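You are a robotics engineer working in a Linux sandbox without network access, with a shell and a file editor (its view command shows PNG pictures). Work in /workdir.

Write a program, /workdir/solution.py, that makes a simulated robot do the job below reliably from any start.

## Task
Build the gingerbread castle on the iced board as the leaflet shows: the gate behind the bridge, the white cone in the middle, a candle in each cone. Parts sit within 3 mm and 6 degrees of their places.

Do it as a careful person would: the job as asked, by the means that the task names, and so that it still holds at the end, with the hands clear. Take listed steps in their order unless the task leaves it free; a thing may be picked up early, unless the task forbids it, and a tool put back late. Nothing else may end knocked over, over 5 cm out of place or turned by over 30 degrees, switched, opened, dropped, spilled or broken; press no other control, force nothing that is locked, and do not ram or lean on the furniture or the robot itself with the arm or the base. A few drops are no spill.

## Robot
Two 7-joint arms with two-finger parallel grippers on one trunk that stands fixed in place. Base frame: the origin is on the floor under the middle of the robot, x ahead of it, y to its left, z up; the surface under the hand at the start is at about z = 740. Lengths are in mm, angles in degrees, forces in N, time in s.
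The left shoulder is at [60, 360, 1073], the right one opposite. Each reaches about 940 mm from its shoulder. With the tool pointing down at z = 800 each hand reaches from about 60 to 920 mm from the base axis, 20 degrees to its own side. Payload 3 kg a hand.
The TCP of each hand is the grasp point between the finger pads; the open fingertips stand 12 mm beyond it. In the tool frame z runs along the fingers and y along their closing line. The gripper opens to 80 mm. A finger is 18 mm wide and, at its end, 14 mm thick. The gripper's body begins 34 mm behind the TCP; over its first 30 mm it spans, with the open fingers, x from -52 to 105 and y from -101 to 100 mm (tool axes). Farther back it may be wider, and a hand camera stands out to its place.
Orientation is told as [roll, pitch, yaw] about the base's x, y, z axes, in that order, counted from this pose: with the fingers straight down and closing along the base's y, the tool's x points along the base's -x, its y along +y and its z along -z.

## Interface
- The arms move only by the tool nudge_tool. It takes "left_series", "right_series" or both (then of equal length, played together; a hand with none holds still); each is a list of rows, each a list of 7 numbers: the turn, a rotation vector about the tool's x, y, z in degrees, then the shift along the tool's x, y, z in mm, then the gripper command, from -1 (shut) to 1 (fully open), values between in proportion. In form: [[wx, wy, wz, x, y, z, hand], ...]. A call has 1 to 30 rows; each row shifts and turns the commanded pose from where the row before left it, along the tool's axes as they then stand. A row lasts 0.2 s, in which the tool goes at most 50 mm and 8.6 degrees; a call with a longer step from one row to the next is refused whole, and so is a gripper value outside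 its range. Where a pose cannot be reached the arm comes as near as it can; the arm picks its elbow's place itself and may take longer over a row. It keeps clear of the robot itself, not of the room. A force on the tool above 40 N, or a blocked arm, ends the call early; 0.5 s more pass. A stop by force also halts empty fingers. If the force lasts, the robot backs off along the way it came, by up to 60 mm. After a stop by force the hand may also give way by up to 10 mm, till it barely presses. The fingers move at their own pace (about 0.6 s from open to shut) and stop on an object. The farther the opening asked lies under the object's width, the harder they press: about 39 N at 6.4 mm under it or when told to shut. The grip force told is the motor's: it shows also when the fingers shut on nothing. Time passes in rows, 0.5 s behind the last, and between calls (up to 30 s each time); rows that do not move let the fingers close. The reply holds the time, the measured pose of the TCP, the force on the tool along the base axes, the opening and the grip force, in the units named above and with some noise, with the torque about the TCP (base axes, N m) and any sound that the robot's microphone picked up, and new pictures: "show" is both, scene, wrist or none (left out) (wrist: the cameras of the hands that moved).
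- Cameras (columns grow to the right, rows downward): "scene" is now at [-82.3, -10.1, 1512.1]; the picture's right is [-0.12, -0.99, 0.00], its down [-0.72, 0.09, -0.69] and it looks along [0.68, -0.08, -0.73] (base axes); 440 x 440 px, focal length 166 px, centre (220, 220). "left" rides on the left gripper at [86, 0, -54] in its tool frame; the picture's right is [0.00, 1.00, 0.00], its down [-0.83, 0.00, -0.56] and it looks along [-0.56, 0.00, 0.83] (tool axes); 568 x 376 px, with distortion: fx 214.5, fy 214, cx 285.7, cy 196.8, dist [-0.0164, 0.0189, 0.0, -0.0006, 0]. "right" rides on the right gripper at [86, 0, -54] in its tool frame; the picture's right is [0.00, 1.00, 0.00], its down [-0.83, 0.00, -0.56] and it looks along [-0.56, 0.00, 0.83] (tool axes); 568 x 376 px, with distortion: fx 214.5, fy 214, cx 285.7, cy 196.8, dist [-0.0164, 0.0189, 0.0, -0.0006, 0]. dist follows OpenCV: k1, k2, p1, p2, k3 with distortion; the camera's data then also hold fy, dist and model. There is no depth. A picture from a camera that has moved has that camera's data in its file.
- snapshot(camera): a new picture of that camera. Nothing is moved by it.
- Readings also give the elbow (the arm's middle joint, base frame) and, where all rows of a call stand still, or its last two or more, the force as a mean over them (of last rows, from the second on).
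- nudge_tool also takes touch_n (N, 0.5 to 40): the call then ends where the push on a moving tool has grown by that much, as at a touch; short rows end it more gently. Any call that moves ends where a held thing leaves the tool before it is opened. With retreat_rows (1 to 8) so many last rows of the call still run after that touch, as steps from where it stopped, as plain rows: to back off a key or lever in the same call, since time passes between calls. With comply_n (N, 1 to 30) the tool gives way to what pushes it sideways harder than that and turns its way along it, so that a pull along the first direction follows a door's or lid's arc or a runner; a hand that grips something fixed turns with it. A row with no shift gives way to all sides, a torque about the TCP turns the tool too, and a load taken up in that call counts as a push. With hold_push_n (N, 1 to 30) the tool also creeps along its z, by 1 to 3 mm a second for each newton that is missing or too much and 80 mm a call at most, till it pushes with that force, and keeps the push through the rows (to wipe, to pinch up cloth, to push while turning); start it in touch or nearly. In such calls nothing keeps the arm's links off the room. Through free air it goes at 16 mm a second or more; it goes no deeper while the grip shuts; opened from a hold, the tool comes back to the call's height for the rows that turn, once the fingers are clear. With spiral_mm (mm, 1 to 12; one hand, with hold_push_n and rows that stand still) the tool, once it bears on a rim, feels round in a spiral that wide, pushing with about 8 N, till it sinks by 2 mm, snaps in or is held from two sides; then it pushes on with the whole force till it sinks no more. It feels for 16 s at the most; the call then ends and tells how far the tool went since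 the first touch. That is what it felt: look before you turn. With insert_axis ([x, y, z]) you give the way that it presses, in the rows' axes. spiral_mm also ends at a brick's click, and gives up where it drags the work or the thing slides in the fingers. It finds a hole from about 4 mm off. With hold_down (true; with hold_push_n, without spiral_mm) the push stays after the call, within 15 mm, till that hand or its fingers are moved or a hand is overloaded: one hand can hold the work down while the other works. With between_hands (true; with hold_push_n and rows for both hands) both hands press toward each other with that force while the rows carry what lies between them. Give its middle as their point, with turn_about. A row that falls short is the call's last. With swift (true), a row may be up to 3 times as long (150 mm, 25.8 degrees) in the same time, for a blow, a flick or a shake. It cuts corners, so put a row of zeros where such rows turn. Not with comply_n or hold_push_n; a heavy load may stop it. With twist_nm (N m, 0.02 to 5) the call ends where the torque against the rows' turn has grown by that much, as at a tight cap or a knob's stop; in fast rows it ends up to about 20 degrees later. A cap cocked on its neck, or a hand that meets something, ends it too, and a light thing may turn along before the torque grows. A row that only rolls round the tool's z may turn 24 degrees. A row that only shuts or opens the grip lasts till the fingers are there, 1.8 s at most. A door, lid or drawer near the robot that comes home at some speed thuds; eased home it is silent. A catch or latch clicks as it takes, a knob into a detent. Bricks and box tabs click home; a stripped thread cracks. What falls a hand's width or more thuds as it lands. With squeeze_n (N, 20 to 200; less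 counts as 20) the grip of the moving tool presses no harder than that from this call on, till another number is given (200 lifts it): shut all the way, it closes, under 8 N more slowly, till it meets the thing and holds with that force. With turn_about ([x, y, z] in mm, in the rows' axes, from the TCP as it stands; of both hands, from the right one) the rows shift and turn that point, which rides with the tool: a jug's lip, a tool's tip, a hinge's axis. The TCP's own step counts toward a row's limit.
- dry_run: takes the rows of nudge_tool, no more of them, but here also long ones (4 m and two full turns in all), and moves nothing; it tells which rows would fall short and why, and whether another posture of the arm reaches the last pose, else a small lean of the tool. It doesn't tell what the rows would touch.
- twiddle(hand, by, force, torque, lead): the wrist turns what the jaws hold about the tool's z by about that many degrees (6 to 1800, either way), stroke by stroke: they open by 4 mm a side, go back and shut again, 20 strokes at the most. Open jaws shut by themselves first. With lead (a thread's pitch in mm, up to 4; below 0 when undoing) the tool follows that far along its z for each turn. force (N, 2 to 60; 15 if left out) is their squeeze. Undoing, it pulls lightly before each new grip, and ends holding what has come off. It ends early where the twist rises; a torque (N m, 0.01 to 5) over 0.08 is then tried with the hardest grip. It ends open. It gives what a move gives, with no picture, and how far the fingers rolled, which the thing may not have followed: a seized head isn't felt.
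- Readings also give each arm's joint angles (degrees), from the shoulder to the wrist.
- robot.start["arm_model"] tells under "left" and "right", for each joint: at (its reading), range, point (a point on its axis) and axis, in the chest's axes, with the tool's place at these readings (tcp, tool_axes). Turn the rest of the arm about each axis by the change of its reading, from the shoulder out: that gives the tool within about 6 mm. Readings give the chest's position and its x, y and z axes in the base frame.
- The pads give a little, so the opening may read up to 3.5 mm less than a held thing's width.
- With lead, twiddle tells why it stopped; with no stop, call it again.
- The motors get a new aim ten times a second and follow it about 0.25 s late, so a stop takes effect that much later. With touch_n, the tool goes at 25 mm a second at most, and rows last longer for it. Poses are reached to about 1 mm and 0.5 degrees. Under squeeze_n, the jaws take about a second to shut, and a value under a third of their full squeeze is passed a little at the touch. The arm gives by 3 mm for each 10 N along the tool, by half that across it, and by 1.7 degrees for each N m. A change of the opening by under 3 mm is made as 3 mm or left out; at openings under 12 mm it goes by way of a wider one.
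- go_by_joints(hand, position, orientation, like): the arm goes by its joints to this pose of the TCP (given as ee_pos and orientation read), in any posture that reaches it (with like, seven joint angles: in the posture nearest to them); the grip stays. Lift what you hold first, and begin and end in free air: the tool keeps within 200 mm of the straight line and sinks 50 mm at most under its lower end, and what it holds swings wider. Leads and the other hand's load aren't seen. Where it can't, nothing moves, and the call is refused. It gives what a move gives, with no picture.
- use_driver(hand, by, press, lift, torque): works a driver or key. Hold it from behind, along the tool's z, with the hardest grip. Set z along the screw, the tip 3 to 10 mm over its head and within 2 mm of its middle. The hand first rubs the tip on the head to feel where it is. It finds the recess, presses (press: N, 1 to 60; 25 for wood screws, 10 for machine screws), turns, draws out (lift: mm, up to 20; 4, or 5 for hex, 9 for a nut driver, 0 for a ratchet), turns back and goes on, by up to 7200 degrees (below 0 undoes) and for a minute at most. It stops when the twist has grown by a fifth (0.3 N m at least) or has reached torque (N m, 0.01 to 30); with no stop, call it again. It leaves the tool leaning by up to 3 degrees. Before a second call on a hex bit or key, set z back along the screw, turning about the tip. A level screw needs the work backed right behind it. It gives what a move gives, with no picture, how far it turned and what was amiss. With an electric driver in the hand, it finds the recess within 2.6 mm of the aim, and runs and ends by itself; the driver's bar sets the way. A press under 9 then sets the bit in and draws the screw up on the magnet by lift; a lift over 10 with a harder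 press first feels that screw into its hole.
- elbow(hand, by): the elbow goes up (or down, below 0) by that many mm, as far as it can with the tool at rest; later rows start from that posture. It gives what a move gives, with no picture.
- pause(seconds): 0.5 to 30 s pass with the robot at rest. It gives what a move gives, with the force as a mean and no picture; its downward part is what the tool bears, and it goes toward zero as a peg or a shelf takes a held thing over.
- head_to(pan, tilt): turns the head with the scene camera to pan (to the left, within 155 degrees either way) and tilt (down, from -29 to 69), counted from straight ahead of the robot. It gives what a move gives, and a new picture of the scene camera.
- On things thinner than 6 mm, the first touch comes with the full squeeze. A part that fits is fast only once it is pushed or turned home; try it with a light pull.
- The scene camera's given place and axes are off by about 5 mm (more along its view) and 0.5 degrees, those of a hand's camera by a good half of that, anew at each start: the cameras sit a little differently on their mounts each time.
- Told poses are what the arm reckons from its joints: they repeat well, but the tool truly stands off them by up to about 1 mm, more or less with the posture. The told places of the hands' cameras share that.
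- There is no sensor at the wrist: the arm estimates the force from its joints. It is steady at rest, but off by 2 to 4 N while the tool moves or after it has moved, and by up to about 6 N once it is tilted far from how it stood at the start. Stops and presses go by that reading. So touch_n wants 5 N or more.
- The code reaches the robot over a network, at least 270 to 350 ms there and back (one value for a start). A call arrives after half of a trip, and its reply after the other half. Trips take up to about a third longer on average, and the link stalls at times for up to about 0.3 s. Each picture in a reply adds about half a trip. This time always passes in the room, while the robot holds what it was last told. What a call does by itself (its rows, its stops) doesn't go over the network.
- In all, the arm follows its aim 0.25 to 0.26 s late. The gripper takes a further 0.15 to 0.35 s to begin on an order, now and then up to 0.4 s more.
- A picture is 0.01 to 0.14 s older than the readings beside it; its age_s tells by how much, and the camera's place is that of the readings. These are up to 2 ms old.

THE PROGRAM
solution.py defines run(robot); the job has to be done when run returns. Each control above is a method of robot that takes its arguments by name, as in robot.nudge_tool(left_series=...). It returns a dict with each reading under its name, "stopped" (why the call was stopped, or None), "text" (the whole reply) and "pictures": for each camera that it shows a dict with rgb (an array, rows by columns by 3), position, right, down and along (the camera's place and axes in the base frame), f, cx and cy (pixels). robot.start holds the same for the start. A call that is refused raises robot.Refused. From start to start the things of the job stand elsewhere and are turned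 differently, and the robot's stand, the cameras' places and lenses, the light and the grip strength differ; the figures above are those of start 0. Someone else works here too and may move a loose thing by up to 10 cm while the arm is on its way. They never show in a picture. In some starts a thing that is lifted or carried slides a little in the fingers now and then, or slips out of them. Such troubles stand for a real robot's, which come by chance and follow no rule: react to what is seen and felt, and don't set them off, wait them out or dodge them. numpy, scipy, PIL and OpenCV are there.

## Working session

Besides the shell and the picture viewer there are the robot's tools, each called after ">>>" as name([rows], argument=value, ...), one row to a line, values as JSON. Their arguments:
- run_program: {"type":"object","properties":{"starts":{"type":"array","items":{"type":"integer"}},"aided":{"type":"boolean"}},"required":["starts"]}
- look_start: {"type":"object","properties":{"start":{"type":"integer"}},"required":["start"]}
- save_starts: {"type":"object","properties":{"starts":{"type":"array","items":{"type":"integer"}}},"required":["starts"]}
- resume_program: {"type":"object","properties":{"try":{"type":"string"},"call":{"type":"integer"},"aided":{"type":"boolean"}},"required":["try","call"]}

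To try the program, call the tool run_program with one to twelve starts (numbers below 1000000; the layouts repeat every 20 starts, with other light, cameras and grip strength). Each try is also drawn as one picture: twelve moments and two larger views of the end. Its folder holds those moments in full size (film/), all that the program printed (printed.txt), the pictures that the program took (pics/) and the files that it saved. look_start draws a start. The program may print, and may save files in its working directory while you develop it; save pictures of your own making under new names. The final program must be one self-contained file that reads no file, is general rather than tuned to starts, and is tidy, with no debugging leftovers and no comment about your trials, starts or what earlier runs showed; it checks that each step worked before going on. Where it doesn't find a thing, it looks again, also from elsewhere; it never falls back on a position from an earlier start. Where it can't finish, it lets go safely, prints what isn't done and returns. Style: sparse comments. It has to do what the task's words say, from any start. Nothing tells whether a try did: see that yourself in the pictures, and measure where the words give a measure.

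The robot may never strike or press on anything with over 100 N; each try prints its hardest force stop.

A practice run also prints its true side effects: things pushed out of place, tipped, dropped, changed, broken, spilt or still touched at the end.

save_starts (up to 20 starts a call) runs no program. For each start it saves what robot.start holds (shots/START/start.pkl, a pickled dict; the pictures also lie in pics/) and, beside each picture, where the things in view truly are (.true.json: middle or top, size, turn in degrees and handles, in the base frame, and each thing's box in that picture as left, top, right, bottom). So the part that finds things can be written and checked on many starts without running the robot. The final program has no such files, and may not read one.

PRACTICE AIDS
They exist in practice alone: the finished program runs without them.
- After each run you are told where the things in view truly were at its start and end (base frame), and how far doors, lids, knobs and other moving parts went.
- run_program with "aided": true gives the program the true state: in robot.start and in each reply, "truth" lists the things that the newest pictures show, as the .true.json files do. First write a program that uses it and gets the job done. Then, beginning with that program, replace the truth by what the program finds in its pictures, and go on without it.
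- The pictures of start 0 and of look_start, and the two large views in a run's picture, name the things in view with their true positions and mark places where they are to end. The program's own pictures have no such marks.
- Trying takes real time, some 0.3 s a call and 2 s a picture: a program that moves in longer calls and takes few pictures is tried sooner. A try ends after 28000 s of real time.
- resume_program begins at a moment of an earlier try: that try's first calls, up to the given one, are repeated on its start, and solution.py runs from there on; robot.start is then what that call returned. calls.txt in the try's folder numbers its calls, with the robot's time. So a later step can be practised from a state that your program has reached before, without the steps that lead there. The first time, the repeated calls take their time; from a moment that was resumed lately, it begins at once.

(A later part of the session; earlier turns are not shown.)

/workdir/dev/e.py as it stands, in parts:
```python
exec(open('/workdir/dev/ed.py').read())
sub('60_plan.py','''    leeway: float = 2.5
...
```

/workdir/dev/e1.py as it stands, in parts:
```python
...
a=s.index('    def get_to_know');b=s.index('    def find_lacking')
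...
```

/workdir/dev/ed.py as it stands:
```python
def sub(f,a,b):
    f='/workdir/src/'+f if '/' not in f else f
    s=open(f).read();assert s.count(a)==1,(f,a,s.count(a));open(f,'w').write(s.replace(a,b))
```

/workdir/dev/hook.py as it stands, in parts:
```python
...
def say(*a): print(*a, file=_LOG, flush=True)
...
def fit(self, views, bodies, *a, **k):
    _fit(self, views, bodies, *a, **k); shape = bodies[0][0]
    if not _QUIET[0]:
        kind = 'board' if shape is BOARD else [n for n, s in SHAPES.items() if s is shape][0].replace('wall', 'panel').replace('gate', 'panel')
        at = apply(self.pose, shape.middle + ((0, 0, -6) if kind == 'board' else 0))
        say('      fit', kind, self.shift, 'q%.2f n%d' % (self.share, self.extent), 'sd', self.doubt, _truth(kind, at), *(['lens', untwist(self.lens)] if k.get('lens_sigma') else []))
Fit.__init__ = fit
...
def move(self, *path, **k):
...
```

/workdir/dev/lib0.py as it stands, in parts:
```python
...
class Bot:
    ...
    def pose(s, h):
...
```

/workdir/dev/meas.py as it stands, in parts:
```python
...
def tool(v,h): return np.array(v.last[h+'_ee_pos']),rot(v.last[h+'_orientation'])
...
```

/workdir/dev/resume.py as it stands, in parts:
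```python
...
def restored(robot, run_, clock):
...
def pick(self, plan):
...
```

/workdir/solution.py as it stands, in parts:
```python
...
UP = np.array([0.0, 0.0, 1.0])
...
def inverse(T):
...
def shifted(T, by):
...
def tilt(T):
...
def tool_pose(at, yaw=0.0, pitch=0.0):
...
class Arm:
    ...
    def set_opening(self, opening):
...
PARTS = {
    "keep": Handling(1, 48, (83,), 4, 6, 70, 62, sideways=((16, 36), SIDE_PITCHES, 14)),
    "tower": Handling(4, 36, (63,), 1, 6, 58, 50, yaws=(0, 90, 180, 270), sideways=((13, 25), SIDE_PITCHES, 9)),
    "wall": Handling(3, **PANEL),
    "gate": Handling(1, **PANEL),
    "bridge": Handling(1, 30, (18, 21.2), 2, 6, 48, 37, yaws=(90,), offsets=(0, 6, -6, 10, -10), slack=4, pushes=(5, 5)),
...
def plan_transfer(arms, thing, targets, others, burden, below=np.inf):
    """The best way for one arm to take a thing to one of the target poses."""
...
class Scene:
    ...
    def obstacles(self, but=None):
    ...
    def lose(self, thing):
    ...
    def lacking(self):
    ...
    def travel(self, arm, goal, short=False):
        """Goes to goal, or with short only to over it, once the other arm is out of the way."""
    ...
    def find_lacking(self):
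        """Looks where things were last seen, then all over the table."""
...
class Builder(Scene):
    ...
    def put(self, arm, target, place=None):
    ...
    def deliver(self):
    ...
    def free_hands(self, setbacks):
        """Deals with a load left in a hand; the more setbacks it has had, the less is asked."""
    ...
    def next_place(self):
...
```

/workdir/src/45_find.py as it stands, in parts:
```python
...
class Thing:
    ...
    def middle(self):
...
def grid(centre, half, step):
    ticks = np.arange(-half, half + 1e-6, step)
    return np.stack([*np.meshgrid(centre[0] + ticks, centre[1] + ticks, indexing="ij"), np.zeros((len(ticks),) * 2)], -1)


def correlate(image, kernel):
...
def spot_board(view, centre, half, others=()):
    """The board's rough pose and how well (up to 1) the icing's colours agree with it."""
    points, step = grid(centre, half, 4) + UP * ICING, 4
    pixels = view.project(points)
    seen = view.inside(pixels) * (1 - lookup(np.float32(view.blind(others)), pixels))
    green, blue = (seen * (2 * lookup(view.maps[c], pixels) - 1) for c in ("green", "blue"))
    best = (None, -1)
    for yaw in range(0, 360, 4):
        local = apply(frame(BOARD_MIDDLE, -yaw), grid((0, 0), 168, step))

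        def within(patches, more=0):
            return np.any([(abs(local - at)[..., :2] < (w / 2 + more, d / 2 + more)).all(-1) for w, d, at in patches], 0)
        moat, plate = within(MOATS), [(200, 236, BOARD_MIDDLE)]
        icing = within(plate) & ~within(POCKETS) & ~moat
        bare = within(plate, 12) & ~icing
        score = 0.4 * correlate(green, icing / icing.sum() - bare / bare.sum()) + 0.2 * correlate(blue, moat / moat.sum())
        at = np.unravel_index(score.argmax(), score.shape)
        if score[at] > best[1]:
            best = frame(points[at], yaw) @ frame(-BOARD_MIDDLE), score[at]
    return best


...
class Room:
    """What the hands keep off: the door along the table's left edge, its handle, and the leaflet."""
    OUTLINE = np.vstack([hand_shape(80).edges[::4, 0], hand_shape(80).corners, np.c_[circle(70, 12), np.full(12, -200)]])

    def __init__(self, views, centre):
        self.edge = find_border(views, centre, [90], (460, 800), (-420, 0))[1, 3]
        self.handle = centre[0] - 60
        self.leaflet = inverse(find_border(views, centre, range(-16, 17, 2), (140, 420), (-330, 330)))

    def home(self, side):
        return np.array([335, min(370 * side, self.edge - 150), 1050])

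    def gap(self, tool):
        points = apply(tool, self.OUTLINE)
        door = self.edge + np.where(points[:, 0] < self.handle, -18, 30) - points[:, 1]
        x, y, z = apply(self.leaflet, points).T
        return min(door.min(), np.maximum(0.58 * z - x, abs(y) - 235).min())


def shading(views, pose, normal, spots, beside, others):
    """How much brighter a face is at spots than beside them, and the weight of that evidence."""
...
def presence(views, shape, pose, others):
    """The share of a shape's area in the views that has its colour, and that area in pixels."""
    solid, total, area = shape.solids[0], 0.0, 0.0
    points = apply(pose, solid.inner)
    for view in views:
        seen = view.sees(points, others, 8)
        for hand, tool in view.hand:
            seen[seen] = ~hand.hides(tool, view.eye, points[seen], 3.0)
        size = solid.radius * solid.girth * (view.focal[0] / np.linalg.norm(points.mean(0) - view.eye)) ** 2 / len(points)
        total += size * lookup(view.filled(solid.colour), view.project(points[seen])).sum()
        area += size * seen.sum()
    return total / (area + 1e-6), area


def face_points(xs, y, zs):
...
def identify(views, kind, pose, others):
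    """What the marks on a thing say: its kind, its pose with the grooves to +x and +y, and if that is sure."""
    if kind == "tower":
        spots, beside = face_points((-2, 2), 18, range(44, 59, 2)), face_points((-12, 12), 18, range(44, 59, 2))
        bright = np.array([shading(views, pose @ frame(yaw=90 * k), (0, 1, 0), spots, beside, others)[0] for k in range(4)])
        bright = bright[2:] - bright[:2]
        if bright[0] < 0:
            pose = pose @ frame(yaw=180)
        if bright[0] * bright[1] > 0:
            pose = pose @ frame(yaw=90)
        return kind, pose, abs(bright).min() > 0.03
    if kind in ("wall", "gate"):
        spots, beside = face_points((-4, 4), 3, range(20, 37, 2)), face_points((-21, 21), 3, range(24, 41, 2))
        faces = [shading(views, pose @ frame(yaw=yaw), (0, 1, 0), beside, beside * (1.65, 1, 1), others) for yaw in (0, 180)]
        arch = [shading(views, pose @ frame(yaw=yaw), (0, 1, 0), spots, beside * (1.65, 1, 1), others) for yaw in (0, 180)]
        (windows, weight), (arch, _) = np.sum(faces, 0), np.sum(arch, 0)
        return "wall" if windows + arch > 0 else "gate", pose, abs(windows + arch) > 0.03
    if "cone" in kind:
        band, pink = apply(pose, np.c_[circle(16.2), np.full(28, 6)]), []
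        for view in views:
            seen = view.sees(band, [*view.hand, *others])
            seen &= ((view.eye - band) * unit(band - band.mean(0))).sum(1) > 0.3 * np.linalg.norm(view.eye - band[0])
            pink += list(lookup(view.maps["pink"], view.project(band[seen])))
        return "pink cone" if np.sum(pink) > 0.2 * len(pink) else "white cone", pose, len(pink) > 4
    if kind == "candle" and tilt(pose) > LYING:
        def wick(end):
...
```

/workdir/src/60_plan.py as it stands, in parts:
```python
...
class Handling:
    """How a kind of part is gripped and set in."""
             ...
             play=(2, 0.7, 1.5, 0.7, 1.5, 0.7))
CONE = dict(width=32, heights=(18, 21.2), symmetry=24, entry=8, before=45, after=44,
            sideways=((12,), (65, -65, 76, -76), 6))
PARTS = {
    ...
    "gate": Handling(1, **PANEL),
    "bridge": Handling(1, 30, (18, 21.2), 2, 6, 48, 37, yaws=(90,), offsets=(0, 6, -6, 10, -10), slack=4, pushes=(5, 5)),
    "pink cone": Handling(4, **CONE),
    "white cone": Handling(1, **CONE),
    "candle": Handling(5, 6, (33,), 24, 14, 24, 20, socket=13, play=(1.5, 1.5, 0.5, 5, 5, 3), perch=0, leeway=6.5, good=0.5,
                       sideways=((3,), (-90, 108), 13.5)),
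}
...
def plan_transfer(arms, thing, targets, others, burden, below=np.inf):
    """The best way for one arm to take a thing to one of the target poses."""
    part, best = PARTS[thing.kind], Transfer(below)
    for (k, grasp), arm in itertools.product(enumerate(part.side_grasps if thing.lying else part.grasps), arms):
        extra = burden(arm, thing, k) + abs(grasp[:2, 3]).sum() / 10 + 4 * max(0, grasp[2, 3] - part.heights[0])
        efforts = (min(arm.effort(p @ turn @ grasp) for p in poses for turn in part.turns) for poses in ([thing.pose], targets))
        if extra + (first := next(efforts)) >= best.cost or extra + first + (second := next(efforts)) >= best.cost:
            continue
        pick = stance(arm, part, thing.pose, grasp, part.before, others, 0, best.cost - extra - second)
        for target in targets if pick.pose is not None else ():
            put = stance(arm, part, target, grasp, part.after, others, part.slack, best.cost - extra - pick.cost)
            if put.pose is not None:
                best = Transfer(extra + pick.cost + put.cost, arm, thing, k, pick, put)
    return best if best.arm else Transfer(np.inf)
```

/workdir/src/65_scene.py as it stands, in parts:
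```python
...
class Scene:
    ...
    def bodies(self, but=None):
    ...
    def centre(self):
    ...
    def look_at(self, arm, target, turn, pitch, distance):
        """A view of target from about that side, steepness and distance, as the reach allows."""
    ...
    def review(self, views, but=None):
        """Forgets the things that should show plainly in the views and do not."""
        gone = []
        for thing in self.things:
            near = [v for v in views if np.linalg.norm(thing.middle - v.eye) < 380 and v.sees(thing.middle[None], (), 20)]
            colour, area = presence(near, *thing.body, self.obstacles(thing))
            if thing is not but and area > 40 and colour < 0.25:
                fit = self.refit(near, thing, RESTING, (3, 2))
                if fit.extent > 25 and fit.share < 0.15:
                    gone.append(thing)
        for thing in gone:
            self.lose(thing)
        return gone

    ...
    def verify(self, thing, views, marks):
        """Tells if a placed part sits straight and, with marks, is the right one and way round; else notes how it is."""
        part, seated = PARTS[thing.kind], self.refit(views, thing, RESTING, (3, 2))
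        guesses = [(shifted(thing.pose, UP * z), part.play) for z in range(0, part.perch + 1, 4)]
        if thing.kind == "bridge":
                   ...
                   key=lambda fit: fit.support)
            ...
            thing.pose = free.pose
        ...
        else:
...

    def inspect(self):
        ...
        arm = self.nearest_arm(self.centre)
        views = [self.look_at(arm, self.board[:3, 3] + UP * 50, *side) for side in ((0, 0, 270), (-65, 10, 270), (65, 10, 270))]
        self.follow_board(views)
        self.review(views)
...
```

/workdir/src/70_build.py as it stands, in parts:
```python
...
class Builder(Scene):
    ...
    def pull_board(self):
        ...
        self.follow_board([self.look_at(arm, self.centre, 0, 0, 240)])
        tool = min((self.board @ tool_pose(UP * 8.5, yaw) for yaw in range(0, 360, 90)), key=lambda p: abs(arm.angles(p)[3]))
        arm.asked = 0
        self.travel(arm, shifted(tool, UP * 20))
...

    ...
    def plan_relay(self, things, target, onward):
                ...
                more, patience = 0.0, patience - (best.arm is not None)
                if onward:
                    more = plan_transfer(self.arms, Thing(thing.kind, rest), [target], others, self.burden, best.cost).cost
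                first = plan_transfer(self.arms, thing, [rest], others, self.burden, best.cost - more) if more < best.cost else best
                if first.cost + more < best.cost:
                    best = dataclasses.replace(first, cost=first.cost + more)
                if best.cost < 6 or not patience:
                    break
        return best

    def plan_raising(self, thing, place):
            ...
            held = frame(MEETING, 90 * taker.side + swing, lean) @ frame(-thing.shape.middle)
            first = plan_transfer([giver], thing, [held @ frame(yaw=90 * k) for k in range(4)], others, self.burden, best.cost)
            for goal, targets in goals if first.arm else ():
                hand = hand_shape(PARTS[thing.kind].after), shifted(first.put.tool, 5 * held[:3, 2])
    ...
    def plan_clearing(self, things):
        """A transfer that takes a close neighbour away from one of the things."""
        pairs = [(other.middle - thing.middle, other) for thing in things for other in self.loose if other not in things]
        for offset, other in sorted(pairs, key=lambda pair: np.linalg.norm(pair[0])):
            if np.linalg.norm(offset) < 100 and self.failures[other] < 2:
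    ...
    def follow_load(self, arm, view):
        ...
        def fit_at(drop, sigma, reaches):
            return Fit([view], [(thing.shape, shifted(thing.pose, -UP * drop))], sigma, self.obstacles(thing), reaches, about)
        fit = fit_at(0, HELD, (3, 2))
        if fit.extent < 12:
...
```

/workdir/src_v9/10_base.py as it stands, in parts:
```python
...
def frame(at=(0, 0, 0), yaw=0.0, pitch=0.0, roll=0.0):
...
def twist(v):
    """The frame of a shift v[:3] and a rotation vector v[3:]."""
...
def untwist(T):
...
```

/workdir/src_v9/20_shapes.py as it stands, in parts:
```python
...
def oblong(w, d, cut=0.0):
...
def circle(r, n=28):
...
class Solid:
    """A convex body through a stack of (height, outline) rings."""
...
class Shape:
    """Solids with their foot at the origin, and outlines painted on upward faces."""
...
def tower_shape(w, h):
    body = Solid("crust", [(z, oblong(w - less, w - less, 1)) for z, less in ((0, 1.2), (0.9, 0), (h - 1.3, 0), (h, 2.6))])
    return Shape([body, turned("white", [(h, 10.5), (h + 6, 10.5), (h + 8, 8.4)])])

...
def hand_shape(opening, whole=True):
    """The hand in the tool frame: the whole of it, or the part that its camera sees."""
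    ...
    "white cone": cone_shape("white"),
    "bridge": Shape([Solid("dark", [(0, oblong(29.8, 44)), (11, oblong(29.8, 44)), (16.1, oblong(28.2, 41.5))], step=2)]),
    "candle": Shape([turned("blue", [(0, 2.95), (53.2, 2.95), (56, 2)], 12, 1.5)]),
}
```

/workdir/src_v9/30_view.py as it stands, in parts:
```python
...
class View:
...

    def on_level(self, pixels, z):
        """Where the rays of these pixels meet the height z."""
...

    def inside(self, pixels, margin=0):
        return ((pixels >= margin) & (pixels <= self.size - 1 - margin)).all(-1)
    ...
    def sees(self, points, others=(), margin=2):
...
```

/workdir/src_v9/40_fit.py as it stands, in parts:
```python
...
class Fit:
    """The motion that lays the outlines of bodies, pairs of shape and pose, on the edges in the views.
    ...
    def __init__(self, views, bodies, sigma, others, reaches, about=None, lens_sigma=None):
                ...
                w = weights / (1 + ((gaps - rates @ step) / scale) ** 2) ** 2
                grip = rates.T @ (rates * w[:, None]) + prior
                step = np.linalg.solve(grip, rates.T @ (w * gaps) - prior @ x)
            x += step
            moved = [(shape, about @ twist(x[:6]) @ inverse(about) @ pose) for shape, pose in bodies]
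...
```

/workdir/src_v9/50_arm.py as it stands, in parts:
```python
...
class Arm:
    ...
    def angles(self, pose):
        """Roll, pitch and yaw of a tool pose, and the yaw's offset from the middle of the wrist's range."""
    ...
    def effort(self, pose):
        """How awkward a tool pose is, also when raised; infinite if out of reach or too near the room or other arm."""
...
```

```bash
cd /workdir && cat > dev/r4.py <<'EOF'
def topple(b, t, at, yaw, turn):
    arm = b.arms[1]; part = PARTS[t.kind]
    plan = plan_transfer([arm], t, [t.pose], b.obstacles(t), b.burden); b.job = plan; b.pick(plan)
    T = tool_pose((*at, 830), yaw); b.travel(arm, T)
    T = tool_pose((*at, 800), yaw, turn); arm.move(T, pace=20)
    arm.load = None; arm.set_opening(50); say('DROP', arm.tool[:3, 3])
    arm.move(shifted(arm.tool, UP * 60)); b.lose(t); b.job = None
def run(robot):
    b = restored(robot, '031_start182', 796)
    b.lose(min(b.loose, key=lambda t: np.linalg.norm(t.pose[:2, 3] - (499, 367)))); b.arms[1].asked = 0
    b.find_lacking()
    try:
      for at, yaw, turn in CASES:
        t = [t for t in b.loose if t.kind == 'pink cone'][0]
        topple(b, t, at, yaw, turn)
        for k in range(4):
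            try:
                b.free_hands(0)
                if b.lacking(): b.find_lacking()
                t = [t for t in b.loose if t.kind == 'pink cone'][0]
                say('STATE', t.middle, tilt(t.pose), [x for x in _LAST['truth'] if 'pink' in x['name'] and x['centre'][2] < 800])
                if not t.lying: break
                b.job = b.plan(b.next_place()); b.job.seat = inverse(b.board) @ b.job.put.pose
                b.pick(b.job); b.deliver()
            except Trouble as e: print('setback', e)
        print(at, yaw, turn, 'lying' if t.lying else 'upright', k)
    except Exception: say(traceback.format_exc()); print(traceback.format_exc()[-600:])
CASES = [((660, 330), 0, 50), ((680, 250), -70, 50), ((650, 330), 60, 50)]
EOF
cat src/[0-9]*.py dev/hook.py dev/resume.py dev/r4.py > solution.py
```

```text
(no output)
```

>>> resume_program(try="031_start182", call=379, aided=true)

```text
start 182: the program ran to its end; ended at 1087 s after 108 calls; force stops 0; side effects: none; picture: runs/033_start182/film.png
truly, at the start (base frame, mm): iced cake board middle [648.0, -26.0, 749.0], turned -94.0 degrees; big gingerbread tower middle [725.0, 267.0, 800.0], turned -93.0 degrees; grooved gingerbread tower middle [729.0, 357.0, 790.0], turned -93.0 degrees; grooved gingerbread tower middle [720.0, 177.0, 790.0], turned -93.0 degrees; grooved gingerbread tower middle [649.0, 360.0, 790.0], turned -3.0 degrees; grooved gingerbread tower middle [641.0, 180.0, 790.0], turned 87.0 degrees; gingerbread gate panel middle [663.0, -311.0, 777.0], turned -90.0 degrees; gingerbread window panel middle [721.0, -310.0, 777.0], turned -90.0 degrees; gingerbread window panel middle [605.0, -311.0, 777.0], turned -90.0 degrees; gingerbread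 window panel middle [547.0, -312.0, 777.0], turned -90.0 degrees; pink wafer cone middle [572.0, 364.0, 769.0], turned -93.0 degrees; birthday candle middle [481.0, -232.0, 772.0], turned -90.0 degrees; pink wafer cone middle [564.0, 184.0, 769.0], turned -93.0 degrees; birthday candle middle [481.0, -272.0, 772.0], turned -90.0 degrees; pink wafer cone middle [499.0, 367.0, 769.0], turned -93.0 degrees; birthday candle middle [481.0, -312.0, 772.0], turned -90.0 degrees
truly, at the end (base frame, mm): iced cake board middle [648.0, -26.0, 749.0], turned -94.0 degrees; big gingerbread tower middle [670.0, -28.0, 808.0], turned -94.0 degrees; grooved gingerbread tower middle [737.0, 30.0, 798.0], turned 175.0 degrees; grooved gingerbread tower middle [613.0, 39.0, 798.0], turned -94.0 degrees; grooved gingerbread tower middle [604.0, -85.0, 798.0], turned -4.0 degrees; grooved gingerbread tower middle [728.0, -94.0, 798.0], turned 86.0 degrees; gingerbread gate panel middle [609.0, -23.0, 791.0], turned -95.0 degrees; gingerbread window panel middle [666.0, -89.0, 791.0], turned 176.0 degrees; gingerbread window panel middle [675.0, 35.0, 791.0], turned 176.0 degrees; gingerbread window panel middle [733.0, -32.0, 791.0], turned -94.0 degrees; pink wafer cone middle [613.0, 39.0, 862.0], turned -111.0 degrees; birthday candle middle [481.0, -232.0, 772.0], turned -90.0 degrees; pink wafer cone middle [736.0, 30.0, 862.0], turned -97.0 degrees; birthday candle middle [481.0, -272.0, 772.0], turned -90.0 degrees; pink wafer cone middle [583.0, 334.0, 769.0], turned -8.0 degrees; birthday candle middle [481.0, -312.0, 772.0], turned -90.0 degrees
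(660, 330) 0 50 upright 1
setback there is no way to bring a pink cone to its place
setback there is no way to bring a pink cone to its place
setback there is no way to bring a pink cone to its place
setback there is no way to bring a pink cone to its place
(680, 250) -70 50 lying 3
(650, 330) 60 50 upright 1
```

```bash
cd /workdir && grep -v "fit \|near err" runs/033_start182/log.txt | cut -c1-330
```

```text
  look 1 left [393.9 365.7 952.5] [ 0.2 -4.8  0.9] open 80.0 t=818 elb [ -24.  356. 1388.]
  look 2 left [494.4 374.3 960.2] [ -0.1  19.7 -58.9] open 80.0 t=822 elb [ 121.  356. 1394.]
  look 3 left [477.7 329.9 954.8] [ 0.   9.8 60.8] open 80.0 t=828 elb [  90.  358. 1398.]
  search 0.4s [('pink cone', 500, 366, 744, 0, 0)] unsure []
  look 4 left [499.9 367.1 824.8] [ -0.1   0.  -44.9] open 45.0 t=836 elb [ 205.  364. 1366.]
    feel False err [0.3 0.  0.5] [ 0.1  0.  -0.1] F [0.5, -0.8, -0.4]
  look 5 left [500.3 366.5 762.7] [ -0.1   0.  -44.9] open 45.0 t=840 elb [ 260.  366. 1331.]
DROP [659.7 329.7 800.8]
  look 6 left [559.4 333.9 952.9] [ 0.2 -4.6 -3. ] open 79.8 t=859 elb [ 143.  356. 1389.]
  look 7 left [661.1 337.6 959.5] [  0.   20.  -62.6] open 79.8 t=864 elb [ 254.  338. 1334.]
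  look 8 left [640.5 293.6 955.3] [-0.3 10.  57. ] open 79.8 t=870 elb [ 226.  337. 1353.]
  search 2.2s [('pink cone', 664, 329, 762, -179, 104)] unsure []
STATE [688.4 329.6 756.5] 104.79125056390089 [{'name': 'pink wafer cone', 'centre': [688.0, 329.0, 757.0], 'size': [32.0, 32.0, 50.0], 'yaw': -108.0, 'tilt': 104, 'foot_top_z': [729.0, 785.0]}]
PLAN 11 pink cone left RELAY cost 49.8 grasp 2 [ -28.8 -179.1] [44. -3.] short 0.0 0.5s
  look 9 left [677.2 329.8 821. ] [  -0.4  -28.9 -178.9] open 45.0 t=886 elb [ 350.  351. 1222.]
    feel False err [-0.4 -0.3 -0. ] [-0.1 -0.1  0.2] F [1.3, -1.4, 0.1]
  look 10 left [677.4 329.  765.5] [   0.2  -28.9 -179.2] open 45.0 t=891 elb [ 364.  352. 1191.]
  look 11 left [575.9 335.5 868.7] [ 0.3 43.7 -2.4] open 30.6 t=908 elb [ 314.  318. 1274.]
    feel False err [-0.7 -0.  -0.4] [-0.2 -0.1 -0.1] F [1.6, -0.7, 1.8]
  look 12 left [574.3 334.9 777.1] [ 0.3 43.8 -2.9] open 30.6 t=913 elb [ 344.  314. 1228.]
    feel False err [ 0.1  0.4 -0.5] [0.1 0.  0.3] F [0.7, -0.9, 1.3]
    feel False err [-0.  -1.   1.8] [ 0.5  0.  -0.1] F [-0.6, -1.3, 4.7]
  look 13 left [574.7 334.  825. ] [-0.4 43.9 -2.8] open 43.5 t=922 elb [ 329.  318. 1254.]
STATE [576.1 334.8 768.6] 0.00011459347208369784 [{'name': 'pink wafer cone', 'centre': [580.0, 333.0, 769.0], 'size': [32.0, 32.0, 50.0], 'yaw': 132.0, 'tilt': 0, 'foot_top_z': [744.0, 794.0]}]
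  look 14 left [576.3 334.7 825.6] [  0.1   0.2 -48.3] open 43.5 t=929 elb [ 246.  344. 1341.]
    feel False err [ 0.1 -0.5  1. ] [-0.1  0.2  0.3] F [0.1, 1.1, -1.4]
  look 15 left [579.8 333.  763. ] [  0.1   0.2 -48.3] open 43.5 t=934 elb [ 288.  340. 1306.]
DROP [680.2 249.2 800.3]
  look 16 left [578.5 262.9 953.5] [  0.   -4.7 -10.3] open 80.0 t=953 elb [ 161.  335. 1382.]
  look 17 left [679.  252.3 959.4] [  0.1  20.  -70.5] open 80.0 t=958 elb [ 263.  284. 1318.]
  look 18 left [654.7 211.6 954.7] [ 0.1 10.  49.6] open 80.0 t=965 elb [ 243.  307. 1338.]
  search 2.3s [('pink cone', 681, 247, 762, 108, 103)] unsure []
STATE [689.3 225.4 756.9] 103.63949897959594 [{'name': 'pink wafer cone', 'centre': [689.0, 224.0, 757.0], 'size': [32.0, 32.0, 50.0], 'yaw': -66.0, 'tilt': 104, 'foot_top_z': [735.0, 779.0]}]
TROUBLE there is no way to bring a pink cone to its place call 68
STATE [689.3 225.4 756.9] 103.63949897959594 [{'name': 'pink wafer cone', 'centre': [689.0, 224.0, 757.0], 'size': [32.0, 32.0, 50.0], 'yaw': -66.0, 'tilt': 104, 'foot_top_z': [735.0, 779.0]}]
TROUBLE there is no way to bring a pink cone to its place call 68
STATE [689.3 225.4 756.9] 103.63949897959594 [{'name': 'pink wafer cone', 'centre': [689.0, 224.0, 757.0], 'size': [32.0, 32.0, 50.0], 'yaw': -66.0, 'tilt': 104, 'foot_top_z': [735.0, 779.0]}]
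TROUBLE there is no way to bring a pink cone to its place call 68
STATE [689.3 225.4 756.9] 103.63949897959594 [{'name': 'pink wafer cone', 'centre': [689.0, 224.0, 757.0], 'size': [32.0, 32.0, 50.0], 'yaw': -66.0, 'tilt': 104, 'foot_top_z': [735.0, 779.0]}]
TROUBLE there is no way to bring a pink cone to its place call 68
  look 19 left [685.6 235.9 822.5] [  0.2  27.7 -70.2] open 45.0 t=1000 elb [ 326.  280. 1245.]
    feel False err [0.3 0.1 0.7] [-0.   0.1  0.2] F [1.3, 0.1, 1.0]
  look 20 left [685.8 235.3 766.5] [  0.2  27.7 -70.2] open 45.0 t=1005 elb [ 342.  275. 1213.]
DROP [649.5 330.  799.7]
  look 21 left [548.2 339.8 952.9] [-0.  -5.1 -2.3] open 80.0 t=1028 elb [ 132.  357. 1392.]
  look 22 left [649.1 342.6 959.5] [  0.1  20.2 -62.3] open 80.0 t=1032 elb [ 246.  343. 1341.]
  look 23 left [630.1 299.4 955. ] [-0.2 10.3 57.4] open 80.0 t=1038 elb [ 219.  342. 1358.]
  search 2.1s [('pink cone', 639, 312, 762, -118, 103)] unsure []
STATE [650.8 333.5 757.1] 103.2871252835414 [{'name': 'pink wafer cone', 'centre': [651.0, 333.0, 757.0], 'size': [32.0, 32.0, 50.0], 'yaw': 80.0, 'tilt': 104, 'foot_top_z': [734.0, 780.0]}]
PLAN 11 pink cone left RELAY cost 44.3 grasp 2 [ -27.3 -119.4] [44. -3.] short 0.0 0.6s
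  look 24 left [645.3 324.8 821.6] [  -0.3  -27.1 -119.2] open 44.8 t=1053 elb [ 308.  378. 1285.]
    feel False err [ 0.  -0.   0.3] [ 0.1 -0.2 -0. ] F [1.1, -0.8, 0.5]
  look 25 left [645.7 324.3 765.6] [   0.   -27.5 -119.3] open 44.8 t=1058 elb [ 332.  382. 1253.]
  look 26 left [575.  334.4 869.6] [-0.  43.8 -3.2] open 31.0 t=1071 elb [ 314.  322. 1275.]
    feel False err [-0.1 -0.3 -0.1] [ 0.2  0.  -0.2] F [0.4, -1.6, 2.9]
  look 27 left [575.7 334.2 777.9] [-0.  43.8 -2.7] open 31.0 t=1077 elb [ 344.  319. 1228.]
    feel False err [-0.1 -0.1 -0.1] [ 0.2  0.  -0.2] F [0.6, -1.8, 1.0]
    feel False err [0.6 0.  1.8] [-0.1 -0.1  0.1] F [2.4, -1.3, 6.0]
  look 28 left [575.4 334.4 822.1] [-0.  43.8 -3.2] open 43.8 t=1086 elb [ 330.  321. 1253.]
STATE [576.7 334.4 768.6] 0.00011459347208369784 [{'name': 'pink wafer cone', 'centre': [583.0, 334.0, 769.0], 'size': [32.0, 32.0, 50.0], 'yaw': -8.0, 'tilt': 0, 'foot_top_z': [744.0, 794.0]}]
```

```bash
cd /workdir && python3 - <<'EOF'
exec(open('dev/ed.py').read())
sub('src/60_plan.py',"""CONE = dict(width=32, heights=(18, 21.2), symmetry=24, entry=8, before=45, after=44,
            sideways=((12,), (65, -65, 76, -76), 6))""","""CONE = dict(width=32, heights=(18, 21.2), symmetry=24, entry=8, before=45, after=44, sideways=((12,), (76, -62), 6))""")
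EOF
(timeout 550 python3 dev/mct.py 0 25 > /tmp/a.txt &  timeout 550 python3 dev/mct.py 25 50 > /tmp/b.txt; wait); cat /tmp/a.txt /tmp/b.txt | cut -c1-110
```

```text
0 pink cone [508. 342. 764.] hd 102 FAIL pick=inf 1s
1 pink cone [557. 256. 757.] hd -83 pR0 pL4 TIPpL47g1 pR1 1s
2 pink cone [476. 441. 757.] hd -15 FAIL pick=inf 1s
3 pink cone [449. 379. 757.] hd 57 FAIL pick=inf 0s
4 white cone [628. 231. 757.] hd 63 TIPwL45g0 wL0 0s
5 pink cone [578. 205. 757.] hd -48 pR2 *wR0 TIPpL45g1 pR0 3s
6 pink cone [450. 416. 764.] hd 117 pL0 pL5 FAIL pick=inf 1s
7 pink cone [493. 279. 757.] hd -82 TIPpR48g0 pL0 1s
8 pink cone [480. 367. 757.] hd -22 pL0 TIPpL45g1 pL0 1s
9 white cone [544. 252. 757.] hd -130 TIPwL45g1 wL0 1s
10 pink cone [535. 488. 757.] hd 88 FAIL pick=inf 0s
11 pink cone [376. 292. 764.] hd 154 pL0 pR0 pL0 FAIL pick=inf 2s
12 pink cone [468. 398. 757.] hd 17 pL0 *wL0 TIPpL45g1 pL0 2s
13 pink cone [584. 385. 764.] hd 119 TIPpL49g0 pL2 0s
14 white cone [635.  82. 757.] hd -140 TIPwR45g0 wR0 0s
15 pink cone [525. 276. 757.] hd -113 *wL0 TIPpL45g1 pL0 3s
16 pink cone [393. 364. 764.] hd -153 pL2 TIPpL48g0 pL0 1s
17 pink cone [691. 346. 764.] hd -5 pL8 TIPpL49g0 pL2 1s
18 pink cone [474. 255. 764.] hd -157 TIPpL44g1 pL0 1s
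19 white cone [503. 432. 757.] hd 172 TIPwL45g0 wL0 0s
20 pink cone [483. 327. 764.] hd -178 TIPpL46g0 pL2 0s
21 pink cone [391. 141. 764.] hd -58 pR4 pL4 TIPpL46g1 pL0 1s
22 pink cone [508. 393. 764.] hd 41 TIPpL49g0 pL2 0s
23 pink cone [508. 105. 764.] hd 115 pR0 pL0 pL2 TIPpR46g1 pR0 2s
24 white cone [552. 292. 757.] hd 61 TIPwL45g0 wL0 0s
25 pink cone [519. 248. 757.] hd 53 pL4 *wL0 FAIL pick=inf 3s
26 pink cone [405. 398. 757.] hd 163 FAIL pick=inf 0s
27 pink cone [497. 170. 757.] hd 59 pL0 pR0 pL2 TIPpL45g0 pR0 2s
28 pink cone [493. 232. 757.] hd -68 pL2 *wL0 TIPpL45g1 pL0 2s
29 white cone [569. 298. 757.] hd 10 TIPwL45g1 wL0 0s
30 pink cone [490. 424. 764.] hd 144 pR2 pL0 pL0 FAIL pick=inf 2s
31 pink cone [432. 181. 757.] hd -77 pL2 *wL0 FAIL pick=inf 3s
32 pink cone [394. 388. 764.] hd -121 TIPpL44g1 pL0 0s
33 pink cone [432. 310. 757.] hd -153 TIPpL48g1 pL0 0s
34 white cone [694. 123. 757.] hd 130 TIPwL45g0 wR0 0s
35 pink cone [597. 332. 757.] hd -36 pR0 pR0 pL2 FAIL pick=inf 3s
36 pink cone [350. 492. 764.] hd 132 pL0 pL0 FAIL pick=inf 1s
37 pink cone [654.  94. 764.] hd -89 pR4 pL14 pL8 TIPpL44g1 pR0 2s
38 pink cone [555. 373. 764.] hd 97 pR0 pL0 pL2 FAIL pick=inf 2s
39 white cone [520. 391. 757.] hd -170 TIPwL45g0 wL0 0s
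40 pink cone [476. 149. 764.] hd -72 pL2 TIPpL44g1 pL0 1s
41 pink cone [532. 236. 757.] hd -58 pL4 TIPpR48g0 pL0 1s
42 pink cone [421. 308. 757.] hd -155 pL0 pL7 pL2 TIPpL47g1 pL0 2s
43 pink cone [537. 314. 757.] hd -30 pL2 *wR0 FAIL pick=inf 4s
44 white cone [603. 277. 757.] hd 60 TIPwL45g0 wL0 0s
45 pink cone [413. 235. 757.] hd -128 FAIL pick=inf 2s
46 pink cone [510. 396. 764.] hd 64 pL5 FAIL pick=inf 1s
47 pink cone [509.  91. 764.] hd 174 pL0 pR0 pL2 TIPpR45g1 pR0 2s
48 pink cone [464. 305. 757.] hd -82 pR0 pR0 pL2 *wL0 TIPpL45g1 pL0 3s
49 white cone [477. 327. 757.] hd 143 TIPwL45g0 wL0 0s
```

```bash
cd /workdir && python3 dev/mct2.py 25 31 35 43 45 38 46 | cut -c1-200
```

```text
25 [519. 248. 757.] 52.8961704969463 [('p', [39.0, 9.0]), ('w', [51.0, -81.0])]
  g 0 lean 28 z 766 eff [inf, inf] turn [135, -67] gap floor 7.4 rims 7.4 things -1.4
  g 1 lean 42 z 766 eff [inf, inf] turn [-45, 113] gap floor 5.6 rims 5.6 things -9.5
31 [432. 181. 757.] -76.9770067705226 [('p', [6.0, 111.0]), ('w', [83.0, 23.0])]
  g 0 lean 28 z 766 eff [np.float64(11.8), inf] turn [2, 173] gap floor 7.4 rims -0.0 things 5.2
  g 1 lean 42 z 766 eff [inf, np.float64(26.5)] turn [-178, -7] gap floor 5.6 rims -0.5 things 5.6
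35 [597. 332. 757.] -36.30877689695124 [('p', [-89.0, -16.0]), ('w', [-11.0, -102.0]), ('p', [-6.0, -192.0]), ('p', [-84.0, -106.0])]
  g 0 lean 28 z 766 eff [inf, inf] turn [46, -169] gap floor 7.4 rims -0.0 things 7.4
  g 1 lean 42 z 766 eff [inf, np.float64(26.5)] turn [-134, 11] gap floor 5.6 rims -0.5 things 3.6
43 [537. 314. 757.] -29.674539646228627 [('p', [-94.0, -10.0]), ('w', [-15.0, -96.0])]
  g 0 lean 28 z 766 eff [inf, inf] turn [50, -160] gap floor 7.4 rims 1.3 things 1.9
  g 1 lean 42 z 766 eff [inf, np.float64(26.5)] turn [-130, 20] gap floor 5.6 rims 0.5 things -9.0
45 [413. 235. 757.] -127.54805804839235 [('w', [157.0, -67.0])]
  g 0 lean 28 z 766 eff [inf, np.float64(13.5)] turn [-52, 115] gap floor 7.4 rims 0.7 things 7.4
  g 1 lean 42 z 766 eff [inf, np.float64(26.6)] turn [128, -65] gap floor 5.6 rims 0.0 things 5.6
38 [555. 373. 764.] 96.79484832891532 [('p', [-73.0, -79.0]), ('w', [10.0, -160.0]), ('p', [20.0, -250.0]), ('p', [-63.0, -168.0])]
  g 0 lean 28 z 773 eff [inf, inf] turn [176, -38] gap floor 12.0 rims 10.5 things 12.0
  g 1 lean 42 z 773 eff [inf, inf] turn [-4, 142] gap floor 12.0 rims 10.0 things 12.0
46 [510. 396. 764.] 64.31081175484731 [('p', [-108.0, -23.0]), ('w', [-29.0, -108.0])]
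  g 0 lean 28 z 773 eff [inf, inf] turn [140, -74] gap floor 12.0 rims 11.1 things 12.0
  g 1 lean 42 z 773 eff [inf, inf] turn [-40, 106] gap floor 12.0 rims 12.0 things 12.0
```

```bash
cd /workdir && cat dev/ts.py | head -40; timeout 560 python3 dev/ts.py rl 031 2>&1 | cut -c1-200 | tail -50
```

```text
# first surveys of stored runs: how many things are found. usage: ts.py ARM(r/l/rl) PREFIX...
exec(open('/workdir/dev/data.py').read())
import time
for run in sorted(x.split('/')[-1] for p in sys.argv[2:] for x in glob.glob(f'/workdir/runs/{p}*')):
    try: L=open(f'/workdir/runs/{run}/log.txt').read().split('\n')
    except OSError: continue
    S=[i for i,l in enumerate(L) if l.startswith('  search')]
    looks=[[int(x.split()[1]) for x in L[:i] if x.startswith('  look')][-3:] for i in S[:4]]
    done=set();out=[]
    for ns in looks:
        vs,ds=zip(*[loadv(run,n) for n in ns]);a=ds[0]['arm']
        if a in done or a[0] not in sys.argv[1]: continue
        done.add(a);b=builder(run,ns[0]);t0=time.time()
        c=b.centre+(0,315*SIDE[a],0);f,u=b.search(list(vs),c)
        out.append('%s %d uns %d minq %.2f %.0fs'%(a[0],len(f),len(u),min(b.refit(list(vs),t,RESTING,(3,2)).share for t in f),time.time()-t0))
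    print(run,*out,flush=True)
031_start172 r 9 uns 0 minq 0.58 5s l 11 uns 0 minq 0.50 6s
031_start173 r 9 uns 0 minq 0.55 6s l 11 uns 0 minq 0.52 6s
031_start174 r 9 uns 0 minq 0.57 6s l 11 uns 0 minq 0.46 5s
031_start175 r 9 uns 0 minq 0.49 7s l 11 uns 1 minq 0.55 6s
031_start176 r 9 uns 0 minq 0.58 6s l 11 uns 1 minq 0.53 6s
031_start177 r 9 uns 0 minq 0.58 6s l 11 uns 0 minq 0.40 5s
031_start178 r 9 uns 0 minq 0.53 6s l 11 uns 0 minq 0.53 6s
031_start179 r 9 uns 0 minq 0.54 6s l 11 uns 0 minq 0.51 6s
031_start180 r 9 uns 0 minq 0.56 7s l 11 uns 1 minq 0.49 6s
031_start181 r 9 uns 0 minq 0.59 6s l 11 uns 0 minq 0.48 6s
031_start182 r 9 uns 0 minq 0.53 5s l 11 uns 1 minq 0.54 6s
031_start183 r 9 uns 0 minq 0.57 6s l 11 uns 1 minq 0.54 6s
```

```bash
cd /workdir && cat mk.sh && ./mk.sh final && python3 - <<'EOF'
import re,collections,ast
s=open('solution.py').read()
t=ast.parse(s)
load=collections.Counter();store=collections.Counter()
for n in ast.walk(t):
    if isinstance(n,ast.Name): (load if isinstance(n.ctx,ast.Load) else store)[n.id]+=1
    elif isinstance(n,ast.Attribute): (load if isinstance(n.ctx,ast.Load) else store)[n.attr]+=1
    elif isinstance(n,(ast.FunctionDef,ast.ClassDef)): store[n.name]+=1
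    elif isinstance(n,ast.arg): store[n.arg]+=1
print('never read:',[k for k in store if not load[k]])
# unused locals / args per function
for f in ast.walk(t):
    if isinstance(f,ast.FunctionDef):
        L={n.id for n in ast.walk(f) if isinstance(n,ast.Name) and isinstance(n.ctx,ast.Load)}
        S={n.id for n in ast.walk(f) if isinstance(n,ast.Name) and isinstance(n.ctx,ast.Store)}|{a.arg for a in f.args.args}
        u=S-L-{'_','self'}
        if u: print(f.name,u)
print(len(s.split('\n')),'lines; longest',max(map(len,s.split('\n'))),'over120:',sum(len(l)>120 for l in s.split('\n')))
print([l for l in s.split('\n') if '#' in l and not l.startswith('# ---')])
for c in ('green','icing','blue','crust','wafer','pink','cocoa','dark','white','window','pad'): print(c,s.count('"%s"'%c),end='; ')
EOF
grep -n "\.shift\b\|\.doubt\|\.lens\b" solution.py; awk 'length>120{print FILENAME":"FNR": "length}' src/*.py
```

```text
#!/bin/bash
# mk.sh [final]
cd /workdir; cat src/[0-9]*.py > solution.py
[ "$1" = final ] || cat dev/hook.py >> solution.py
python3 -m py_compile solution.py && wc -l solution.py; rm -rf __pycache__
1818 solution.py
never read: ['run', 'on_level', 'doubt', '_', 'shift']
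identify {'weight'}
1819 lines; longest 132 over120: 22
["# The castle's frame lies on the icing over the middle pocket; the bridge is on its -y side.", '        sure &= kind not in ("wall", "gate")  # in the castle their faces show only at a graze', '            if thing.lying and thing.kind == "candle":  # only fingertips that touch the ground get round it']
green 2; icing 3; blue 3; crust 6; wafer 4; pink 3; cocoa 2; dark 5; white 4; window 3; pad 2; 521:        self.pose, self.shift, self.lens = moved[0][1], x[:6], twist(x[6:])
522:        self.doubt = np.sqrt(np.diag(np.linalg.inv(grip)))[:6]
1237:                arm.mount, arm.balance = arm.mount @ fit.lens, balance
src/20_shapes.py:127: 123
src/20_shapes.py:188: 122
src/45_find.py:45: 121
src/45_find.py:63: 121
src/45_find.py:67: 122
src/45_find.py:113: 121
src/45_find.py:153: 122
src/45_find.py:167: 124
src/45_find.py:176: 125
src/45_find.py:177: 123
src/60_plan.py:58: 121
src/60_plan.py:61: 124
src/60_plan.py:163: 128
src/65_scene.py:242: 122
src/65_scene.py:304: 121
src/65_scene.py:329: 128
src/70_build.py:35: 125
src/70_build.py:74: 123
src/70_build.py:75: 132
src/70_build.py:89: 127
src/70_build.py:113: 121
src/70_build.py:219: 126
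```

```bash
cd /workdir && rm -rf src_v10 && cp -r src src_v10 && python3 - <<'EOF'
exec(open('dev/ed.py').read())
# dev-only helpers leave the program
s=open('src/30_view.py').read()
a=s.index('    def on_level(self');b=s.index('    def inside(self')
body=s[a:b]
open('src/30_view.py','w').write(s[:a]+s[b:])
import textwrap
open('dev/data.py','a').write('\n'+textwrap.dedent(body)+'View.on_level=on_level\n')
sub('src/40_fit.py',"""        self.pose, self.shift, self.lens = moved[0][1], x[:6], twist(x[6:])
        self.doubt = np.sqrt(np.diag(np.linalg.inv(grip)))[:6]
""","""        self.pose, self.lens = moved[0][1], twist(x[6:])
""")
sub('src/40_fit.py',"""                grip = rates.T @ (rates * w[:, None]) + prior
                step = np.linalg.solve(grip, rates.T @ (w * gaps) - prior @ x)
""","""                step = np.linalg.solve(rates.T @ (rates * w[:, None]) + prior, rates.T @ (w * gaps) - prior @ x)
""")
sub('dev/hook.py',"""say('      fit', kind, self.shift, 'q%.2f n%d' % (self.share, self.extent), 'sd', self.doubt, _truth""","""say('      fit', kind, untwist(inverse(bodies[0][1]) @ self.pose), 'q%.2f n%d' % (self.share, self.extent), _truth""")
sub('src/20_shapes.py',"""    body = Solid("crust", [(z, oblong(w - less, w - less, 1)) for z, less in ((0, 1.2), (0.9, 0), (h - 1.3, 0), (h, 2.6))])
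""","""    chamfers = (0, 1.2), (0.9, 0), (h - 1.3, 0), (h, 2.6)
    body = Solid("crust", [(z, oblong(w - less, w - less, 1)) for z, less in chamfers])
""")
sub('src/20_shapes.py',"""Shape([Solid("dark", [(0, oblong(29.8, 44)), (11, oblong(29.8, 44)), (16.1, oblong(28.2, 41.5))], step=2)]),""",
"""Shape([Solid("dark", [(0, oblong(29.8, 44)), (11, oblong(29.8, 44)), (16.1, oblong(28.2, 41.5))],
                           step=2)]),""")
sub('src/45_find.py',"""    return np.stack([*np.meshgrid(centre[0] + ticks, centre[1] + ticks, indexing="ij"), np.zeros((len(ticks),) * 2)], -1)
""","""    x, y = np.meshgrid(centre[0] + ticks, centre[1] + ticks, indexing="ij")
    return np.stack([x, y, np.zeros_like(x)], -1)
""")
sub('src/45_find.py',"""            return np.any([(abs(local - at)[..., :2] < (w / 2 + more, d / 2 + more)).all(-1) for w, d, at in patches], 0)
""","""            return np.any([(abs(local - at)[..., :2] - more < (w / 2, d / 2)).all(-1) for w, d, at in patches], 0)
""")
sub('src/45_find.py',"""        score = 0.4 * correlate(green, icing / icing.sum() - bare / bare.sum()) + 0.2 * correlate(blue, moat / moat.sum())
""","""        score = 0.4 * correlate(green, icing / icing.sum() - bare / bare.sum())
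        score += 0.2 * correlate(blue, moat / moat.sum())
""")
sub('src/45_find.py',"""    OUTLINE = np.vstack([hand_shape(80).edges[::4, 0], hand_shape(80).corners, np.c_[circle(70, 12), np.full(12, -200)]])
""","""    WRIST = np.c_[circle(70, 12), np.full(12, -200)]
    OUTLINE = np.vstack([hand_shape(80).edges[::4, 0], hand_shape(80).corners, WRIST])
""")
sub('src/45_find.py',"""        size = solid.radius * solid.girth * (view.focal[0] / np.linalg.norm(points.mean(0) - view.eye)) ** 2 / len(points)
""","""        scale = view.focal[0] / np.linalg.norm(points.mean(0) - view.eye)
        size = solid.radius * solid.girth * scale ** 2 / len(points)
""")
sub('src/45_find.py',"""        bright = np.array([shading(views, pose @ frame(yaw=90 * k), (0, 1, 0), spots, beside, others)[0] for k in range(4)])
""","""        faces = [pose @ frame(yaw=yaw) for yaw in range(0, 360, 90)]
        bright = np.array([shading(views, face, (0, 1, 0), spots, beside, others)[0] for face in faces])
""")
sub('src/45_find.py',"""        spots, beside = face_points((-4, 4), 3, range(20, 37, 2)), face_points((-21, 21), 3, range(24, 41, 2))
        faces = [shading(views, pose @ frame(yaw=yaw), (0, 1, 0), beside, beside * (1.65, 1, 1), others) for yaw in (0, 180)]
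        arch = [shading(views, pose @ frame(yaw=yaw), (0, 1, 0), spots, beside * (1.65, 1, 1), others) for yaw in (0, 180)]
        (windows, weight), (arch, _) = np.sum(faces, 0), np.sum(arch, 0)
        return "wall" if windows + arch > 0 else "gate", pose, abs(windows + arch) > 0.03
""","""        arch, windows = face_points((-4, 4), 3, range(20, 37, 2)), face_points((-21, 21), 3, range(24, 41, 2))
        bright = sum(shading(views, pose @ frame(yaw=yaw), (0, 1, 0), spots, windows * (1.65, 1, 1), others)[0]
                     for spots in (arch, windows) for yaw in (0, 180))
        return "wall" if bright > 0 else "gate", pose, abs(bright) > 0.03
""")
sub('src/60_plan.py',"""    "bridge": Handling(1, 30, (18, 21.2), 2, 6, 48, 37, yaws=(90,), offsets=(0, 6, -6, 10, -10), slack=4, pushes=(5, 5)),
""","""    "bridge": Handling(1, 30, (18, 21.2), 2, 6, 48, 37, yaws=(90,), offsets=(0, 6, -6, 10, -10), slack=4,
                       pushes=(5, 5)),
""")
sub('src/60_plan.py',"""play=(1.5, 1.5, 0.5, 5, 5, 3), perch=0, leeway=6.5, good=0.5,
                       sideways""","""play=(1.5, 1.5, 0.5, 5, 5, 3), perch=0, leeway=6.5,
                       good=0.5, sideways""")
sub('src/60_plan.py',"""        efforts = (min(arm.effort(p @ turn @ grasp) for p in poses for turn in part.turns) for poses in ([thing.pose], targets))
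""","""        efforts = (min(arm.effort(p @ turn @ grasp) for p in poses for turn in part.turns)
                   for poses in ([thing.pose], targets))
""")
sub('src/65_scene.py',"""            near = [v for v in views if np.linalg.norm(thing.middle - v.eye) < 380 and v.sees(thing.middle[None], (), 20)]
""","""            near = [v for v in views if np.linalg.norm(thing.middle - v.eye) < 380]
            near = [v for v in near if v.sees(thing.middle[None], (), 20)]
""")
sub('src/65_scene.py',"""        """+'"""Tells if a placed part sits straight and, with marks, is the right one and way round; else notes how it is."""',
"""        """+'"""Tells if a placed part sits straight and, with marks, is the right one and way round; else notes how."""')
sub('src/65_scene.py',"""        views = [self.look_at(arm, self.board[:3, 3] + UP * 50, *side) for side in ((0, 0, 270), (-65, 10, 270), (65, 10, 270))]
""","""        sides = (0, 0, 270), (-65, 10, 270), (65, 10, 270)
        views = [self.look_at(arm, self.board[:3, 3] + UP * 50, *side) for side in sides]
""")
sub('src/70_build.py',"""        tool = min((self.board @ tool_pose(UP * 8.5, yaw) for yaw in range(0, 360, 90)), key=lambda p: abs(arm.angles(p)[3]))
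""","""        tools = [self.board @ tool_pose(UP * 8.5, yaw) for yaw in range(0, 360, 90)]
        tool = min(tools, key=lambda pose: abs(arm.angles(pose)[3]))
""")
sub('src/70_build.py',"""                if onward:
                    more = plan_transfer(self.arms, Thing(thing.kind, rest), [target], others, self.burden, best.cost).cost
                first = plan_transfer(self.arms, thing, [rest], others, self.burden, best.cost - more) if more < best.cost else best
                if first.cost + more < best.cost:
                    best = dataclasses.replace(first, cost=first.cost + more)
""","""                if onward:
                    left = Thing(thing.kind, rest)
                    more = plan_transfer(self.arms, left, [target], others, self.burden, best.cost).cost
                if more < best.cost:
                    first = plan_transfer(self.arms, thing, [rest], others, self.burden, best.cost - more)
                    best = dataclasses.replace(first, cost=first.cost + more) if first.arm else best
""")
sub('src/70_build.py',"""            first = plan_transfer([giver], thing, [held @ frame(yaw=90 * k) for k in range(4)], others, self.burden, best.cost)
""","""            rolled = [held @ frame(yaw=yaw) for yaw in range(0, 360, 90)]
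            first = plan_transfer([giver], thing, rolled, others, self.burden, best.cost)
""")
sub('src/70_build.py',"""        pairs = [(other.middle - thing.middle, other) for thing in things for other in self.loose if other not in things]
""","""        neighbours = [other for other in self.loose if other not in things]
        pairs = [(other.middle - thing.middle, other) for thing in things for other in neighbours]
""")
sub('src/70_build.py',"""            return Fit([view], [(thing.shape, shifted(thing.pose, -UP * drop))], sigma, self.obstacles(thing), reaches, about)
""","""            body = thing.shape, shifted(thing.pose, -UP * drop)
            return Fit([view], [body], sigma, self.obstacles(thing), reaches, about)
""")
EOF
grep -n "shading(" src/*.py | cut -c1-170; awk 'length>120{print FILENAME":"FNR": "length}' src/*.py
```

```text
src/45_find.py:133:def shading(views, pose, normal, spots, beside, others):
src/45_find.py:172:        bright = np.array([shading(views, face, (0, 1, 0), spots, beside, others)[0] for face in faces])
src/45_find.py:181:        bright = sum(shading(views, pose @ frame(yaw=yaw), (0, 1, 0), spots, windows * (1.65, 1, 1), others)[0]
src/45_find.py:194:            sides = [shading(views, end, up, spots, spots + s * np.cross(up, UP), others)[0] for s in (3, -3)]
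```

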